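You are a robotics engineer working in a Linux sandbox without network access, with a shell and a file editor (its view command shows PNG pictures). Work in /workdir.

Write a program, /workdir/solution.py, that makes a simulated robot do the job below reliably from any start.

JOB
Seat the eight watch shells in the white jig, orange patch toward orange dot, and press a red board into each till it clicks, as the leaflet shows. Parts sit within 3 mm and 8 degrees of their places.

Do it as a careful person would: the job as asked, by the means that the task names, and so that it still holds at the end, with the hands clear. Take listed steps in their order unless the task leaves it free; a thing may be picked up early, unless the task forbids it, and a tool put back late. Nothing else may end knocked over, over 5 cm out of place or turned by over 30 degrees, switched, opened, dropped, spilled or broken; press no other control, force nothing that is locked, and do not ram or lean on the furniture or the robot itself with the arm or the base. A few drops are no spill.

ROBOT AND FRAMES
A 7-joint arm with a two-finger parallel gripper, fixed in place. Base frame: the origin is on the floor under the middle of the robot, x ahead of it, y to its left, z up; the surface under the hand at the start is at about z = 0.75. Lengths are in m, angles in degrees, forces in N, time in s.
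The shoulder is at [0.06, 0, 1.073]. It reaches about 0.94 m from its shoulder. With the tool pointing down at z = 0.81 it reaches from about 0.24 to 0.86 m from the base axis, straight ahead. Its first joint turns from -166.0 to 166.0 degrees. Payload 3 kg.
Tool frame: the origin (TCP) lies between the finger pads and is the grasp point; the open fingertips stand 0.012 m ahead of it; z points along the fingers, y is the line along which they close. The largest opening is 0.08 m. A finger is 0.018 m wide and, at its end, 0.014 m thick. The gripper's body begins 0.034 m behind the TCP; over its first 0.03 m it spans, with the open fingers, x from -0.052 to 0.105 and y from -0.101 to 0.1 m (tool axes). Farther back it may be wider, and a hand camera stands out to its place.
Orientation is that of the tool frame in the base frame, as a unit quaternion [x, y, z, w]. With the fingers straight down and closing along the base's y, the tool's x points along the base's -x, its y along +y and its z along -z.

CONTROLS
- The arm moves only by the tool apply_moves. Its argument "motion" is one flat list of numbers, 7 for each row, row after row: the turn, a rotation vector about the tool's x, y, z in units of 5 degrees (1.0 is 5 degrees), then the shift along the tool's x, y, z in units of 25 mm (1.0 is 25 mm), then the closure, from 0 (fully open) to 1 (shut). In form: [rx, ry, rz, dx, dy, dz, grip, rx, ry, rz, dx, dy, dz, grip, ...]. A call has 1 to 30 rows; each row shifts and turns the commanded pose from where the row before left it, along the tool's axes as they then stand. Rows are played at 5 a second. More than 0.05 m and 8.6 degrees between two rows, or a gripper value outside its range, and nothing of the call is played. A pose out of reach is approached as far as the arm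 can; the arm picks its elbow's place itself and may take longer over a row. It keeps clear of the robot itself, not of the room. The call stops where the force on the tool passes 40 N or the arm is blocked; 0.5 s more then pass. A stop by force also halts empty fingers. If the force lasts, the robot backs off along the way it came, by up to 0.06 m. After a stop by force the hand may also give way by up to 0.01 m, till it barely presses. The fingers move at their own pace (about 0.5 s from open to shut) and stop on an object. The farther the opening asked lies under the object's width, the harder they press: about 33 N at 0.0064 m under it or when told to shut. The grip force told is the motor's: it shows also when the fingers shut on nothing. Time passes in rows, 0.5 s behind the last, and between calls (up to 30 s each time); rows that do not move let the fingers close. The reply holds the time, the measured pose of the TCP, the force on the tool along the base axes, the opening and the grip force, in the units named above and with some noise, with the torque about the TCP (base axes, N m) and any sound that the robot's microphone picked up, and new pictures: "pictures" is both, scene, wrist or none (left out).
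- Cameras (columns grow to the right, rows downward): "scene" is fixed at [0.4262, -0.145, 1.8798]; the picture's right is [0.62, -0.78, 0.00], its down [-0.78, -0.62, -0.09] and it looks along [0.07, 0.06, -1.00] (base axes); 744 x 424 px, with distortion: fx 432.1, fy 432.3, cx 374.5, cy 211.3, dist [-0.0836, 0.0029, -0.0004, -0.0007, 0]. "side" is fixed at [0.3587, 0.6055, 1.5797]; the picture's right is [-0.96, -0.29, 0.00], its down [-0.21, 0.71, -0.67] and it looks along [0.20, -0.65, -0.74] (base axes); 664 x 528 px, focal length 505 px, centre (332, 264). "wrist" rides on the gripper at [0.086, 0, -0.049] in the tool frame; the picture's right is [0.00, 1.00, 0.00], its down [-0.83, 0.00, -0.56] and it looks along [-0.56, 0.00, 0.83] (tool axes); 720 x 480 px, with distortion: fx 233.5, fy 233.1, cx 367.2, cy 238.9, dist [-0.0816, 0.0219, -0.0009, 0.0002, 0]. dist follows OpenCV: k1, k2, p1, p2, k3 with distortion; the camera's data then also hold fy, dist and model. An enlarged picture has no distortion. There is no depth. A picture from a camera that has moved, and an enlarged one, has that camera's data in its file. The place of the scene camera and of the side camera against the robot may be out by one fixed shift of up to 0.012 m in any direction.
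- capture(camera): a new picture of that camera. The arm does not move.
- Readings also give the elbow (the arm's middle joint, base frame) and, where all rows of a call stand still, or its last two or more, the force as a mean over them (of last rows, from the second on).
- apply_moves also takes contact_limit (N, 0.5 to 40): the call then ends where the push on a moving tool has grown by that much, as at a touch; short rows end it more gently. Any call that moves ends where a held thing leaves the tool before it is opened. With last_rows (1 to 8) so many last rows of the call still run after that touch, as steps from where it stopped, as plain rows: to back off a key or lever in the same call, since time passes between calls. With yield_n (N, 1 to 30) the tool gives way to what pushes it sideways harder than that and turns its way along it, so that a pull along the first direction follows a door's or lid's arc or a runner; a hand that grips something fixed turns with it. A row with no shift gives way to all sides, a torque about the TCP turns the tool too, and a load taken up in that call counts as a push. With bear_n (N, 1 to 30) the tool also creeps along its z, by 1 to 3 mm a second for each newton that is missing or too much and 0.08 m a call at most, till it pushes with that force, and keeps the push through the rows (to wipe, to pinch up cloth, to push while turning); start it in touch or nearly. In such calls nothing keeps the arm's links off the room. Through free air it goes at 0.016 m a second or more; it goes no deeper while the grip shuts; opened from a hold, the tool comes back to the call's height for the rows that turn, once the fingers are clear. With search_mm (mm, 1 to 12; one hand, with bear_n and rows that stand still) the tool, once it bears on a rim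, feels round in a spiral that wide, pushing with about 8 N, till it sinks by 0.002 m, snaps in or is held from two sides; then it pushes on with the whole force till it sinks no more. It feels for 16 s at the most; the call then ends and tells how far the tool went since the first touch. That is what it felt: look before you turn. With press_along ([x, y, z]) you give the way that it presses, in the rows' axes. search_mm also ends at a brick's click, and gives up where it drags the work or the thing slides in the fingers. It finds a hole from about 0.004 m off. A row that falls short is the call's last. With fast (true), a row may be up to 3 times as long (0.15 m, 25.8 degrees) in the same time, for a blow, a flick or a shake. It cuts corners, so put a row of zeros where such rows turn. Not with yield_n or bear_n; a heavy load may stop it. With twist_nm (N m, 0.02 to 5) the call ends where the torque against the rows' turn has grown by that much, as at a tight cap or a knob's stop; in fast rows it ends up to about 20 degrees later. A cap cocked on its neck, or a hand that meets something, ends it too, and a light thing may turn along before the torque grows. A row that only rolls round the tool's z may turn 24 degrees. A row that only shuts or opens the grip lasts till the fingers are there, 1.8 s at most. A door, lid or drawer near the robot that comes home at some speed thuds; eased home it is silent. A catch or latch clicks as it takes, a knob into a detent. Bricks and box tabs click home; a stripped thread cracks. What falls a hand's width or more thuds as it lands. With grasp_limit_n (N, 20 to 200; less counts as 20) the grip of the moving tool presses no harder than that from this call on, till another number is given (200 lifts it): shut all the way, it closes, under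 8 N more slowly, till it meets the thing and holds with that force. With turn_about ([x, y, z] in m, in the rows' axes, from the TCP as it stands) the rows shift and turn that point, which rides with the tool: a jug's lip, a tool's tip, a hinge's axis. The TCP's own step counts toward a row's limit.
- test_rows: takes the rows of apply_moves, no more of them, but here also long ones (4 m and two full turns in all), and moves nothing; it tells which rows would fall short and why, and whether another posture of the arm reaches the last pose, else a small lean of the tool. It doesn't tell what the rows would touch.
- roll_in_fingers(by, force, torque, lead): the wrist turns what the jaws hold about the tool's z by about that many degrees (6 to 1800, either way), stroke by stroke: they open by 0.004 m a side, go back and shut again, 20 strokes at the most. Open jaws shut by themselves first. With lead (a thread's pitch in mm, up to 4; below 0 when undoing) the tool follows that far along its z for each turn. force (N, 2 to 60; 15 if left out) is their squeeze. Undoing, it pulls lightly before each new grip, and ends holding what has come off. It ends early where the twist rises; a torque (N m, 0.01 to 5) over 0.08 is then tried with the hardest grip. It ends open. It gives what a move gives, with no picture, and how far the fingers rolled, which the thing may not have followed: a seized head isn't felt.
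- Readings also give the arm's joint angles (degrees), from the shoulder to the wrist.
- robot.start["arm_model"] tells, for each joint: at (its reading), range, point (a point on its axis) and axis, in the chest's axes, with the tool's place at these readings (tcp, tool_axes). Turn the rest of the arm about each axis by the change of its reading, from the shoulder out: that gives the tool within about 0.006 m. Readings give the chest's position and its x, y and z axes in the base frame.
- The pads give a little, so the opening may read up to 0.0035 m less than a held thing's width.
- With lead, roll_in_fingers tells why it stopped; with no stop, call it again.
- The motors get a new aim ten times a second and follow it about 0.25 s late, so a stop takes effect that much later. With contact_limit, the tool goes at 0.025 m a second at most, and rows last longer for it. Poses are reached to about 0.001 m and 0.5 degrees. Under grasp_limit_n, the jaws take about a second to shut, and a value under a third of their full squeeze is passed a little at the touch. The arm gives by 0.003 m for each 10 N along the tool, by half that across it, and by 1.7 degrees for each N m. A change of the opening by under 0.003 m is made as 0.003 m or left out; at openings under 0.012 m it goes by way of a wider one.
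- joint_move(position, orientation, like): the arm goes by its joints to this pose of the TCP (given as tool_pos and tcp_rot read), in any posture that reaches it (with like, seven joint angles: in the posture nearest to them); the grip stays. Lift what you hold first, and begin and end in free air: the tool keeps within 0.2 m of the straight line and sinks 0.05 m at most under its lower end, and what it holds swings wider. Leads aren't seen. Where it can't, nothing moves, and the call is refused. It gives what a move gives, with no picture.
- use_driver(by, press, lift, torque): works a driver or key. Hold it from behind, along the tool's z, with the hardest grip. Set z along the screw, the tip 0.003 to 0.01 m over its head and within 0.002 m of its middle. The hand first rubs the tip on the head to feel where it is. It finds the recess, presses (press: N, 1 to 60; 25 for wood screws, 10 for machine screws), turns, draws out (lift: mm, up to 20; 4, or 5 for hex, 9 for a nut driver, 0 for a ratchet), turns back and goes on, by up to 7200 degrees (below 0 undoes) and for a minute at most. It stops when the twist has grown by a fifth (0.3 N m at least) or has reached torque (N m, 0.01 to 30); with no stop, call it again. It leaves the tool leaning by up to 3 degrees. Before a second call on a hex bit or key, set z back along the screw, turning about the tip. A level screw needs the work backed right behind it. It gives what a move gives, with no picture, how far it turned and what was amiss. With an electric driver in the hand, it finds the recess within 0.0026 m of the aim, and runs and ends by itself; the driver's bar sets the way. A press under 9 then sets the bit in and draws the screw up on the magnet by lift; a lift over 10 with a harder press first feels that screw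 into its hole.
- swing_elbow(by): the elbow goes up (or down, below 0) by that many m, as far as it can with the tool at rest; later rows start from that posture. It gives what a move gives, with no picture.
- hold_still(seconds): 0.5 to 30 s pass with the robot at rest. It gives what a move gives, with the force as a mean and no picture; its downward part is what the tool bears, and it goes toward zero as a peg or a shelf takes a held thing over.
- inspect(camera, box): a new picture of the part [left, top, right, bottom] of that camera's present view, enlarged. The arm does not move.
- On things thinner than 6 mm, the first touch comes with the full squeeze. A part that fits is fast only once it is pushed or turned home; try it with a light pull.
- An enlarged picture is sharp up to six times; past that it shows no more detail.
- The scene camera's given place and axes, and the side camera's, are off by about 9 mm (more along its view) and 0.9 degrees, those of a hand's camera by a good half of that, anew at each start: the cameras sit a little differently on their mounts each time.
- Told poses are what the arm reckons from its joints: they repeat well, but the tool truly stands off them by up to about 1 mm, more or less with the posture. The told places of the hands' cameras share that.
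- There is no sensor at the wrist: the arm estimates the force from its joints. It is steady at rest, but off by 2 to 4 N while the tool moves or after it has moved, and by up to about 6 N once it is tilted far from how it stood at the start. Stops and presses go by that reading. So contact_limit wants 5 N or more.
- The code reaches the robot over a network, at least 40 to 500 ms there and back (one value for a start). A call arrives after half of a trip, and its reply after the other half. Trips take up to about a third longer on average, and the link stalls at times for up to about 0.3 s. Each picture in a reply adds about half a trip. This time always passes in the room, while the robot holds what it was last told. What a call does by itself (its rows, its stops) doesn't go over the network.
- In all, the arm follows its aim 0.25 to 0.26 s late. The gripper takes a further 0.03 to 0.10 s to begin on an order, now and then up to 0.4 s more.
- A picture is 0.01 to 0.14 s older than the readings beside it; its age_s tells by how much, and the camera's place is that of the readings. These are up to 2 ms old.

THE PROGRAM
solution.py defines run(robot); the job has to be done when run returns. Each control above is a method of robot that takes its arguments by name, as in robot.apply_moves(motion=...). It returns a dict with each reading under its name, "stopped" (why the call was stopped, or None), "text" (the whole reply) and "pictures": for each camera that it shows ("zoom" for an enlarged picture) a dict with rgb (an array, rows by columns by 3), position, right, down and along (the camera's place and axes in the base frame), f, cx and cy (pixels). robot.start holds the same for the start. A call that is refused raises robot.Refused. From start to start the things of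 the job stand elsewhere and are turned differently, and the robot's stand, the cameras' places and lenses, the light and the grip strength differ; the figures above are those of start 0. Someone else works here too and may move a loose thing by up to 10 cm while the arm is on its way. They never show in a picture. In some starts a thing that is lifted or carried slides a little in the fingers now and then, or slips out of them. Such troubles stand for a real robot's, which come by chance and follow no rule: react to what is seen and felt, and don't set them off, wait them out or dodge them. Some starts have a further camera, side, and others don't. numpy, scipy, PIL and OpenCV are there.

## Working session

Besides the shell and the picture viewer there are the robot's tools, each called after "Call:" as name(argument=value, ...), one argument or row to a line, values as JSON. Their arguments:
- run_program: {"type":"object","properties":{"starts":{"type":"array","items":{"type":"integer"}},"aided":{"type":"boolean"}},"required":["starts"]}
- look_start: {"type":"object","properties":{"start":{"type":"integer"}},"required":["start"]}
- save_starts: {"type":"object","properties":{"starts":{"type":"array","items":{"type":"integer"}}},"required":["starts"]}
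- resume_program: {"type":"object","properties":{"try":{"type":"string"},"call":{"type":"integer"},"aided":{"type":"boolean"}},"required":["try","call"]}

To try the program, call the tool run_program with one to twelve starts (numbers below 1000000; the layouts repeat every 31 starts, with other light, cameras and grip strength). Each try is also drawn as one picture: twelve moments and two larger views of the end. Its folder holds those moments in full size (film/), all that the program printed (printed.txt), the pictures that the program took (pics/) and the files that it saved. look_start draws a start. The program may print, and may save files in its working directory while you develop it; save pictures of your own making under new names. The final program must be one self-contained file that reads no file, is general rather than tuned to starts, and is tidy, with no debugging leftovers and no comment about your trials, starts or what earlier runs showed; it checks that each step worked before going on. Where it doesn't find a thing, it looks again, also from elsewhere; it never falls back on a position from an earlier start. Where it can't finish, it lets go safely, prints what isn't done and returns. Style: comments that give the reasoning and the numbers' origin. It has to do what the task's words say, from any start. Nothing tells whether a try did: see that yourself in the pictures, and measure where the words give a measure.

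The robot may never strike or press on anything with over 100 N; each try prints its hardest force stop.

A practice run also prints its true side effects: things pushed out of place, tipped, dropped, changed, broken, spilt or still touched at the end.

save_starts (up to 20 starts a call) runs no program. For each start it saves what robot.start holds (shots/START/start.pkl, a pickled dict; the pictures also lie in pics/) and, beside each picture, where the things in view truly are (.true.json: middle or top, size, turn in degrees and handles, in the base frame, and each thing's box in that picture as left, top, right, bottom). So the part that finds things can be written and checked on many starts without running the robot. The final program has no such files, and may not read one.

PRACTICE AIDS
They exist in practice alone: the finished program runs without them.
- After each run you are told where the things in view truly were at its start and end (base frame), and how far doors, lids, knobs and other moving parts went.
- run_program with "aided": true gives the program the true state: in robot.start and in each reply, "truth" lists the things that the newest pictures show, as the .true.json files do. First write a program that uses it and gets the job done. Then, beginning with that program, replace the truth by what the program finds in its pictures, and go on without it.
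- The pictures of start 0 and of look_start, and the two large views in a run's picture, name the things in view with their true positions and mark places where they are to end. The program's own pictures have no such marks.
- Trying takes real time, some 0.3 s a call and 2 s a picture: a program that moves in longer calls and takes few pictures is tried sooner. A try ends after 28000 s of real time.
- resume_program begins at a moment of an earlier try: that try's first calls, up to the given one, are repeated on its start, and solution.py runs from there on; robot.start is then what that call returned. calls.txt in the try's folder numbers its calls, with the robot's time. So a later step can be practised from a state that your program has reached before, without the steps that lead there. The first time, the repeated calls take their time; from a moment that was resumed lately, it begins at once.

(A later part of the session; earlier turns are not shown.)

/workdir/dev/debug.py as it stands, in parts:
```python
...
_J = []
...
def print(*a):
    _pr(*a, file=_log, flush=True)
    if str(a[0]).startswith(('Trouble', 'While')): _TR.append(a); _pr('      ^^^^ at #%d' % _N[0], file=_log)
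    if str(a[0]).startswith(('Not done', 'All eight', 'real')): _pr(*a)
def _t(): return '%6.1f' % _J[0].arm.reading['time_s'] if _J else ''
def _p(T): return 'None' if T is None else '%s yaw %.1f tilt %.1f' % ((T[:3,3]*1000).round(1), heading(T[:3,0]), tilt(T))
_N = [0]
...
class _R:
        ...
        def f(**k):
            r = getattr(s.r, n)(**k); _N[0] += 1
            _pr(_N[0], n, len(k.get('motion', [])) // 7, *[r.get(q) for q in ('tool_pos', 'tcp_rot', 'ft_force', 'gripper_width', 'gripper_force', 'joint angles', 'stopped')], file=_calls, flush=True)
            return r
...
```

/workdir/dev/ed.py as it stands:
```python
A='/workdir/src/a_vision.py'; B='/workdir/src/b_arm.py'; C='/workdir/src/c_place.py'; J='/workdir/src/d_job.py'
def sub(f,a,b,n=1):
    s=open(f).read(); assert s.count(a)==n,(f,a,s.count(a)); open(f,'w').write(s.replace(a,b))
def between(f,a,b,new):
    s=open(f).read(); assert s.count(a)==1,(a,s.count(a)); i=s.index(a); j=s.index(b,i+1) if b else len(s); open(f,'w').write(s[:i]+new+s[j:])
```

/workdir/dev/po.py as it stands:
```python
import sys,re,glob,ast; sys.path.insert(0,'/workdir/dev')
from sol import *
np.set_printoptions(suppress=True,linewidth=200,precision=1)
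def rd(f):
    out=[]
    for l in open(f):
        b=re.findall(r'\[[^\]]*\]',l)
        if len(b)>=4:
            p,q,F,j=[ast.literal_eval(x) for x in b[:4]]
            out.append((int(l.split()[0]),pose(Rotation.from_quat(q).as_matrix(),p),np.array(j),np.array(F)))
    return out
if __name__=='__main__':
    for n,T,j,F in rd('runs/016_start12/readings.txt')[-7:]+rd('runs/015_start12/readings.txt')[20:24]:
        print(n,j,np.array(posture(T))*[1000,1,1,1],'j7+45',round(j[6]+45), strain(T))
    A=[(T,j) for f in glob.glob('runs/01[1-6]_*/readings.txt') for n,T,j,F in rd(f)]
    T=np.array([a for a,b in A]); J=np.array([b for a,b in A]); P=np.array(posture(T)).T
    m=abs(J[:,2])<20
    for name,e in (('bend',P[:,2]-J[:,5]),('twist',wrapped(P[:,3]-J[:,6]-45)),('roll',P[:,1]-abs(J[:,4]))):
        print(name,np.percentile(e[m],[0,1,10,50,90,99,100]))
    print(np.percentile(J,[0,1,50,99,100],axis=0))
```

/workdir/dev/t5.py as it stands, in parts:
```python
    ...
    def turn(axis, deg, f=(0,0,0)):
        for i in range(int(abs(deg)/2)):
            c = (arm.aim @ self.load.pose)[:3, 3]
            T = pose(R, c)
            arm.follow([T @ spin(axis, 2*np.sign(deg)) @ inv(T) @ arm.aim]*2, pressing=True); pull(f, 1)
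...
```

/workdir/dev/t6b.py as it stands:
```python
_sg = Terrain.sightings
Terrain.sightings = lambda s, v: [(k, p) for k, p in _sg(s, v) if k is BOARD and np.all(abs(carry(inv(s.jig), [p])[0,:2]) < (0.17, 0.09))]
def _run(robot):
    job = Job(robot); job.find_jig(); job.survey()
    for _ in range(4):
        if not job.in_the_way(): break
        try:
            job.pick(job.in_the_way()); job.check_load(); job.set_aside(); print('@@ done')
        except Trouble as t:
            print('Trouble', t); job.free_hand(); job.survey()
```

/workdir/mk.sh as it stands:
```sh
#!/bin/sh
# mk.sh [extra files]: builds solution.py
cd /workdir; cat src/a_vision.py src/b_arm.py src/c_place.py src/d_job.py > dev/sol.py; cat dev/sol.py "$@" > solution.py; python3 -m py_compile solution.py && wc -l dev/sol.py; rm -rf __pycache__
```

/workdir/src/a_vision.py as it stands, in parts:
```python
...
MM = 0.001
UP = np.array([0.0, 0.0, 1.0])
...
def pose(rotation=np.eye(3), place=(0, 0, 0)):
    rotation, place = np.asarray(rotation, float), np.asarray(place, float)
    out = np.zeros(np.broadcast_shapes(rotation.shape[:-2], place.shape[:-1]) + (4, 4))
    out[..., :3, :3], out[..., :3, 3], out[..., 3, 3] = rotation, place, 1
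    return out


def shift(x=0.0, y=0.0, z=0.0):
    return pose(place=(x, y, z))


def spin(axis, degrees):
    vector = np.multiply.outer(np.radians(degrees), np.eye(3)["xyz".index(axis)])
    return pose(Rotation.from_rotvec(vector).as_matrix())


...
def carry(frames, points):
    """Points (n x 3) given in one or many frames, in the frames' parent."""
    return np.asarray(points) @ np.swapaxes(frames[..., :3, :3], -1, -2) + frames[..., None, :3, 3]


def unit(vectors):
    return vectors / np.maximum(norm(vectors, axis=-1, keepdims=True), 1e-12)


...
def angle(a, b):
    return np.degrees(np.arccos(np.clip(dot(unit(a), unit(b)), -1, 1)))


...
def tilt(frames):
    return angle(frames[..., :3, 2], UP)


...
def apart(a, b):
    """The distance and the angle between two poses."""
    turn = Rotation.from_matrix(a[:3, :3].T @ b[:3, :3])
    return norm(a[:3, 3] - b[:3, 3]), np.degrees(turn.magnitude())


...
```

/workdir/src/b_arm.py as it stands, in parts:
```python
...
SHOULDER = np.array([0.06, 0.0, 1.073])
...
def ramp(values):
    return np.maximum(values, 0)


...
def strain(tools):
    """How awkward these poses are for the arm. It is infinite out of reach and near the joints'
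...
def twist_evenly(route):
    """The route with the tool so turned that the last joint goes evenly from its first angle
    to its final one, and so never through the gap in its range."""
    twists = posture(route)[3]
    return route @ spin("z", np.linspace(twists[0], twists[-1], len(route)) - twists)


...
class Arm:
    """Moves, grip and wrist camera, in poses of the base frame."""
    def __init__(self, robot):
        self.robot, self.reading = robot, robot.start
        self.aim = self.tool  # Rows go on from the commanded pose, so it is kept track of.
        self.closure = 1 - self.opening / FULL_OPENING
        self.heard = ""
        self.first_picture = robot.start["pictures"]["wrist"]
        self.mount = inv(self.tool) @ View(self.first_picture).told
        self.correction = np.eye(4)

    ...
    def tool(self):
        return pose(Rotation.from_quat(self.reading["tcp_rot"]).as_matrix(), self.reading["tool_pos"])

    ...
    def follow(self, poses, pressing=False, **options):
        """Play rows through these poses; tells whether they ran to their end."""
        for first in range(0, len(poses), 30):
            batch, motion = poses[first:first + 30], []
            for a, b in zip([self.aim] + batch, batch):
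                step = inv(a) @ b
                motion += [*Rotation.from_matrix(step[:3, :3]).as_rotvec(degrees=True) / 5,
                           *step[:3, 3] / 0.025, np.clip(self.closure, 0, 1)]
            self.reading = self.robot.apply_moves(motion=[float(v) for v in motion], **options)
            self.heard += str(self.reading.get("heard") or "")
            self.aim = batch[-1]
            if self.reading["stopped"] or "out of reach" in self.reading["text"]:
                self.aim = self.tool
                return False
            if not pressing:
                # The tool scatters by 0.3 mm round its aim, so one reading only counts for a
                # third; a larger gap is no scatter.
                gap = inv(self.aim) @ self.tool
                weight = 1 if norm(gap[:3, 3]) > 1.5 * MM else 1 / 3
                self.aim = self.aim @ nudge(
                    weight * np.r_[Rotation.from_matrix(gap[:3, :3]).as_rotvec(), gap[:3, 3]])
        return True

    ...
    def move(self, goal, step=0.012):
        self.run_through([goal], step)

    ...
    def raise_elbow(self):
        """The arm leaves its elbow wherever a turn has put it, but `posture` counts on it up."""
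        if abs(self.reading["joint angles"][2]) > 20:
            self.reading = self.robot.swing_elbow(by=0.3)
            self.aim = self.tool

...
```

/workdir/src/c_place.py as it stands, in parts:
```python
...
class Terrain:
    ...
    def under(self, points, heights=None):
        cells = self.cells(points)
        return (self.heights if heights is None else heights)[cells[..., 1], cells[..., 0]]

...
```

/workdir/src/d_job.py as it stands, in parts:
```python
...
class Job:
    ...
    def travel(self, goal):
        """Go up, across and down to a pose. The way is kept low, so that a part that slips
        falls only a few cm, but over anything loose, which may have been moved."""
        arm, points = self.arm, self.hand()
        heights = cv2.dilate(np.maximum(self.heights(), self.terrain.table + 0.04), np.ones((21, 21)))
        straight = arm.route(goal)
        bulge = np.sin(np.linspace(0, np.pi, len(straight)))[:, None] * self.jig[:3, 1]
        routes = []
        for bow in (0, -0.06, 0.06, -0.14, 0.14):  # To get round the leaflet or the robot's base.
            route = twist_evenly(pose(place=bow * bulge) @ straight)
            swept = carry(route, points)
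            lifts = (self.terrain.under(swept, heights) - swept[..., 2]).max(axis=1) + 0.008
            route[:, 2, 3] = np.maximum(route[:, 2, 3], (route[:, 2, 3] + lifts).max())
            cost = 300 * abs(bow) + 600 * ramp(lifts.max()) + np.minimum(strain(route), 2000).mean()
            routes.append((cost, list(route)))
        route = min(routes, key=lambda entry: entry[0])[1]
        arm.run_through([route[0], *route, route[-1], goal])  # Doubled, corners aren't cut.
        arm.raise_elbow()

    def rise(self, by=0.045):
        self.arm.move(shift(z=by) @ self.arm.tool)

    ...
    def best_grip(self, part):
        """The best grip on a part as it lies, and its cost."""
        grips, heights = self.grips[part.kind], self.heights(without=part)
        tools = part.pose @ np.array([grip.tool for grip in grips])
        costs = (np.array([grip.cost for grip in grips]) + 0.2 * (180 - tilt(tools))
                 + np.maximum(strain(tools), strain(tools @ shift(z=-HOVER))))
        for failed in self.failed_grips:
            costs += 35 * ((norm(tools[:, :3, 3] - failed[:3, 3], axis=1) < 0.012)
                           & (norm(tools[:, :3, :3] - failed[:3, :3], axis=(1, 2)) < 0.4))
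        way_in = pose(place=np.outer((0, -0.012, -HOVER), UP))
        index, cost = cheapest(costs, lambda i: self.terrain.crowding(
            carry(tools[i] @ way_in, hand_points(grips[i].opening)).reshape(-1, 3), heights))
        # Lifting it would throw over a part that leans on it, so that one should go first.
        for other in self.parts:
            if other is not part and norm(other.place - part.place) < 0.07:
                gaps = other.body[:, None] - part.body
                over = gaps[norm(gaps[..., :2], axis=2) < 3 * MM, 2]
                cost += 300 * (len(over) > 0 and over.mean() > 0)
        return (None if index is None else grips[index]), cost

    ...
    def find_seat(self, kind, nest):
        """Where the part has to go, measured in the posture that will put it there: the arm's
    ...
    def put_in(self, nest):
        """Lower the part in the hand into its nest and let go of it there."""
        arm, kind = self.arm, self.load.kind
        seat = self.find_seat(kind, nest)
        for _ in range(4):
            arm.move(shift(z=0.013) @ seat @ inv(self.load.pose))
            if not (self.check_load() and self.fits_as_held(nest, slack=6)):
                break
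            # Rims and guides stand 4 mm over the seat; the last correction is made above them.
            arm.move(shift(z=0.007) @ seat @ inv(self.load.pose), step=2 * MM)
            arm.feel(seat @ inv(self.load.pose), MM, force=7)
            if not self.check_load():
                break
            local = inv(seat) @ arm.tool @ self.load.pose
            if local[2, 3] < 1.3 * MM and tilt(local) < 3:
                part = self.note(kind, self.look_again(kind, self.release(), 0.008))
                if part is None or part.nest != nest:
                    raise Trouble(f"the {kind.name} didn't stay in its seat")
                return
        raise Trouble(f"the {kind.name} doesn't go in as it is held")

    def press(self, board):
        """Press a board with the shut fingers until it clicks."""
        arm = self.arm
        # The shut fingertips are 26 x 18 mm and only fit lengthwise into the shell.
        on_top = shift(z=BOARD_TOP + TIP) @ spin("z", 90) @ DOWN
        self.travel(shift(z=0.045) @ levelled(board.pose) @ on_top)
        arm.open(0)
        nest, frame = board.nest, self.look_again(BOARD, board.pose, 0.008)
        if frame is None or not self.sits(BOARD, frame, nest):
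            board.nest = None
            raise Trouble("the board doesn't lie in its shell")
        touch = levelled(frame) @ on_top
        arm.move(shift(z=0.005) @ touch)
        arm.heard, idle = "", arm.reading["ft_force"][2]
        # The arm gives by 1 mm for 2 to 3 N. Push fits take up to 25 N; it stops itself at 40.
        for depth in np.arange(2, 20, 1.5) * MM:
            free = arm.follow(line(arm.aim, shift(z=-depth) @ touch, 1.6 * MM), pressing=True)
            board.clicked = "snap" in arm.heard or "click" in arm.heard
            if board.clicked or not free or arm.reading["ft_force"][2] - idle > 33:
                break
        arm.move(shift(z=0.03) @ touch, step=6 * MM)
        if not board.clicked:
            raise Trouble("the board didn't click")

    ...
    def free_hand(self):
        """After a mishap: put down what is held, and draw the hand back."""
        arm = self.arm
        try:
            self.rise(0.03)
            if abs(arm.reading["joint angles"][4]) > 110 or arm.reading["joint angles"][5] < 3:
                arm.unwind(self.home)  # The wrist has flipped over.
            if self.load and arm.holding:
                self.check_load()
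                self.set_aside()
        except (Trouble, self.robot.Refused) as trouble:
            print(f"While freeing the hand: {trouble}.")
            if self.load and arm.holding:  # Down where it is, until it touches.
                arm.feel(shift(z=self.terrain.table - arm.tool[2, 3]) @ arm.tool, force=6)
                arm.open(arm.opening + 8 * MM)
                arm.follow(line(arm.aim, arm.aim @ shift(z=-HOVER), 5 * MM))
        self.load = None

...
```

```bash
cd /workdir/dev && python3 - <<'E'
from ed import *
between(J, "        bulge = np.sin(", "        route = min(routes", '''        swell, routes = np.sin(np.linspace(0, np.pi, len(straight)))[:, None], []
        sideways = unit(np.cross(UP, straight[:, :3, 3] - SHOULDER))
        # A bow gets round the leaflet or the robot's base; a lean keeps the wrist bent in a turn.
        for bow, lean in product((0, -0.06, 0.06, -0.14, 0.14), (0, 20)):
            turns = Rotation.from_rotvec(lean * swell * sideways, degrees=True).as_matrix()
            route = twist_evenly(pose(turns @ straight[:, :3, :3],
                                      straight[:, :3, 3] + bow * swell * self.jig[:3, 1]))
            swept = carry(route, points)
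            lifts = (self.terrain.under(swept, heights) - swept[..., 2]).max(axis=1) + 0.008
            route[:, 2, 3] = np.maximum(route[:, 2, 3], (route[:, 2, 3] + lifts).max())
            cost = (300 * abs(bow) + 0.2 * lean + 600 * ramp(lifts.max())
                    + np.minimum(strain(route), 2000).mean())
            routes.append((cost, list(route)))
''')
sub(J, '''        costs = (np.array([grip.cost for grip in grips]) + 0.2 * (180 - tilt(tools))
''', '''        costs = (np.array([grip.cost for grip in grips]) + 0.2 * (180 - tilt(tools))
                 + 0.05 * angle(tools[:, :3, 0], self.arm.tool[:3, 0])
''')
sub(J, '''        try:
            self.rise(0.03)
''', '''        try:
            twist = arm.reading["joint angles"][6] + 45
            if abs(twist) > 160:  # At its end, the last joint bars any other move.
                arm.move(arm.tool @ spin("z", -twist / 4))
            self.rise(0.03)
            arm.raise_elbow()
''')
sub(B, '''        self.heard = ""
''', '''        self.clicked = False  # Whether a click has been heard since this was last cleared.
''')
sub(B, '''            self.heard += str(self.reading.get("heard") or "")
''', '''            self.clicked |= any(word in str(self.reading.get("heard")) for word in ("snap", "click"))
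''')
sub(J, '''        arm.heard, idle = "", arm.reading["ft_force"][2]
''', '''        idle = arm.reading["ft_force"][2]
''')
sub(J, '''            board.clicked = "snap" in arm.heard or "click" in arm.heard
            if board.clicked or not free''', '''            if arm.clicked or not free''')
sub(J, '''        arm.move(shift(z=0.03) @ touch, step=6 * MM)
''', '''        board.clicked, arm.clicked = arm.clicked, False
        arm.move(shift(z=0.03) @ touch, step=6 * MM)
''')
sub(J, '''        seat = self.find_seat(kind, nest)
''', '''        seat = self.find_seat(kind, nest)
        arm.clicked = False  # A light catch may already click as the board is set down.
''')
sub(J, '''            if local[2, 3] < 1.3 * MM and tilt(local) < 3:''', '''            if arm.clicked or (local[2, 3] < 1.3 * MM and tilt(local) < 3):''')
E
cd ..; python3 - <<'E'
import sys; sys.path.insert(0,'dev')
from po import *
# sign check: turning the tool about +z raises joint 7?
R=rd('runs/023_start198/readings.txt')
for (n,T,j,F),(m,U,k,G) in list(zip(R,R[1:]))[4:8]:
    print(n,m,Rotation.from_matrix((inv(T)@U)[:3,:3]).as_rotvec(degrees=True).round(), k[6]-j[6])
E
cat > dev/t6.py <<'E'
_wo = ways_out
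def ways_out(L):
    r = _wo(L)
    if r: print('@@', _t(), 'WEDGED', _p(L), 'n', (L[:2,2]*57).round(1), [[(f.round().tolist(), t.round().tolist(), round(l*1000)) for f, t, l in w] for w in r[:2]])
    return r
_ea = Arm.ease
def _ease(s, f, t, l):
    a, n = s.tool, _N[0]; _ea(s, f, t, l); R = _J[0].jig[:3, :3]
    print('@@', _t(), 'ease', (f @ R).round(), (t @ R).round(), 'calls', _N[0] - n, 'went', ((s.tool - a)[:3, 3] @ R / MM).round(1), 'turn %.0f' % apart(a, s.tool)[1], 'w %.1f' % (s.opening / MM), 'grip', s.reading['gripper_force'])
Arm.ease = _ease
E
./mk.sh dev/debug.py dev/t6.py dev/t6b.py
```

```text
9 11 [ -2. -25.  10.] -20.60000000000001
11 13 [-0. -0. 80.] 75.10000000000001
13 15 [-18.  21.  79.] 54.8
15 17 [ -3. -25.  10.] 27.299999999999997
1458 dev/sol.py
```

```bash
cd /workdir && ./mk.sh dev/debug.py dev/t6.py && python3 - <<'E'
import sys,time; sys.path.insert(0,'dev')
from sol import *
np.set_printoptions(suppress=True,linewidth=200,precision=1)
def F(x,y,z,yaw,nx,ny): return shift(x*MM,y*MM,z*MM)@spin('y',nx)@spin('x',-ny)@spin('z',yaw)
for a in [(140.1,23.8,-.5,96.6,-1,.3),(67,-32,.5,86.3,-5.4,0),(69.2,20.9,0,-111,3.2,-1.2),(69.7,12,.7,-91.6,-3,1.6),(69.2,-28.8,3.6,91.3,-16,-.8),(68.8,-14.6,-.3,-79,3,1),(35,35,4,0,0,0)]:
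    t=time.time(); W=ways_out(F(*a)); print(a, '%.2f'%(time.time()-t))
    for w in W: print('    ',[(f.round().tolist(), t.round().tolist(), round(l*1000)) for f,t,l in w])
E
```

```text
1458 dev/sol.py
(140.1, 23.8, -0.5, 96.6, -1, 0.3) 0.04
     [([18.0, 0.0, 0.0], [-0.0, -0.0, -4.0], 8)]
     [([-18.0, -0.0, -0.0], [-0.0, -0.0, -7.0], 20), ([0.0, 0.0, 10.0], [0.0, -25.0, 0.0], 20), ([9.0, 0.0, 5.0], [0.0, 0.0, 0.0], 6)]
(67, -32, 0.5, 86.3, -5.4, 0) 0.01
     [([-0.0, -0.0, -0.0], [0.0, 0.0, 4.0], 20), ([0.0, 0.0, 10.0], [0.0, -21.0, 0.0], 20), ([9.0, 0.0, 5.0], [0.0, 0.0, 0.0], 6)]
(69.2, 20.9, 0, -111, 3.2, -1.2) 0.02
     [([0.0, -18.0, 0.0], [0.0, 0.0, 21.0], 18)]
     [([18.0, 0.0, 0.0], [0.0, 0.0, 21.0], 20), ([0.0, 0.0, 10.0], [0.0, 23.0, 0.0], 20), ([-9.0, 0.0, 5.0], [0.0, 0.0, 0.0], 6)]
(69.7, 12, 0.7, -91.6, -3, 1.6) 0.01
     [([-18.0, -0.0, -0.0], [0.0, 0.0, 2.0], 20), ([0.0, 0.0, 10.0], [0.0, -23.0, 0.0], 20), ([9.0, 0.0, 5.0], [0.0, 0.0, 0.0], 6)]
(69.2, -28.8, 3.6, 91.3, -16, -0.8) 0.01
     [([-0.0, -0.0, -0.0], [-0.0, -0.0, -1.0], 20), ([0.0, 0.0, 10.0], [0.0, -10.0, 0.0], 20), ([9.0, 0.0, 5.0], [0.0, 0.0, 0.0], 6)]
(68.8, -14.6, -0.3, -79, 3, 1) 0.01
     [([0.0, 18.0, -0.0], [-0.0, -0.0, -11.0], 18)]
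     [([18.0, 0.0, 0.0], [-0.0, -0.0, -11.0], 20), ([0.0, 0.0, 10.0], [0.0, 23.0, 0.0], 20), ([-9.0, 0.0, 5.0], [0.0, 0.0, 0.0], 6)]
(35, 35, 4, 0, 0, 0) 0.00
```

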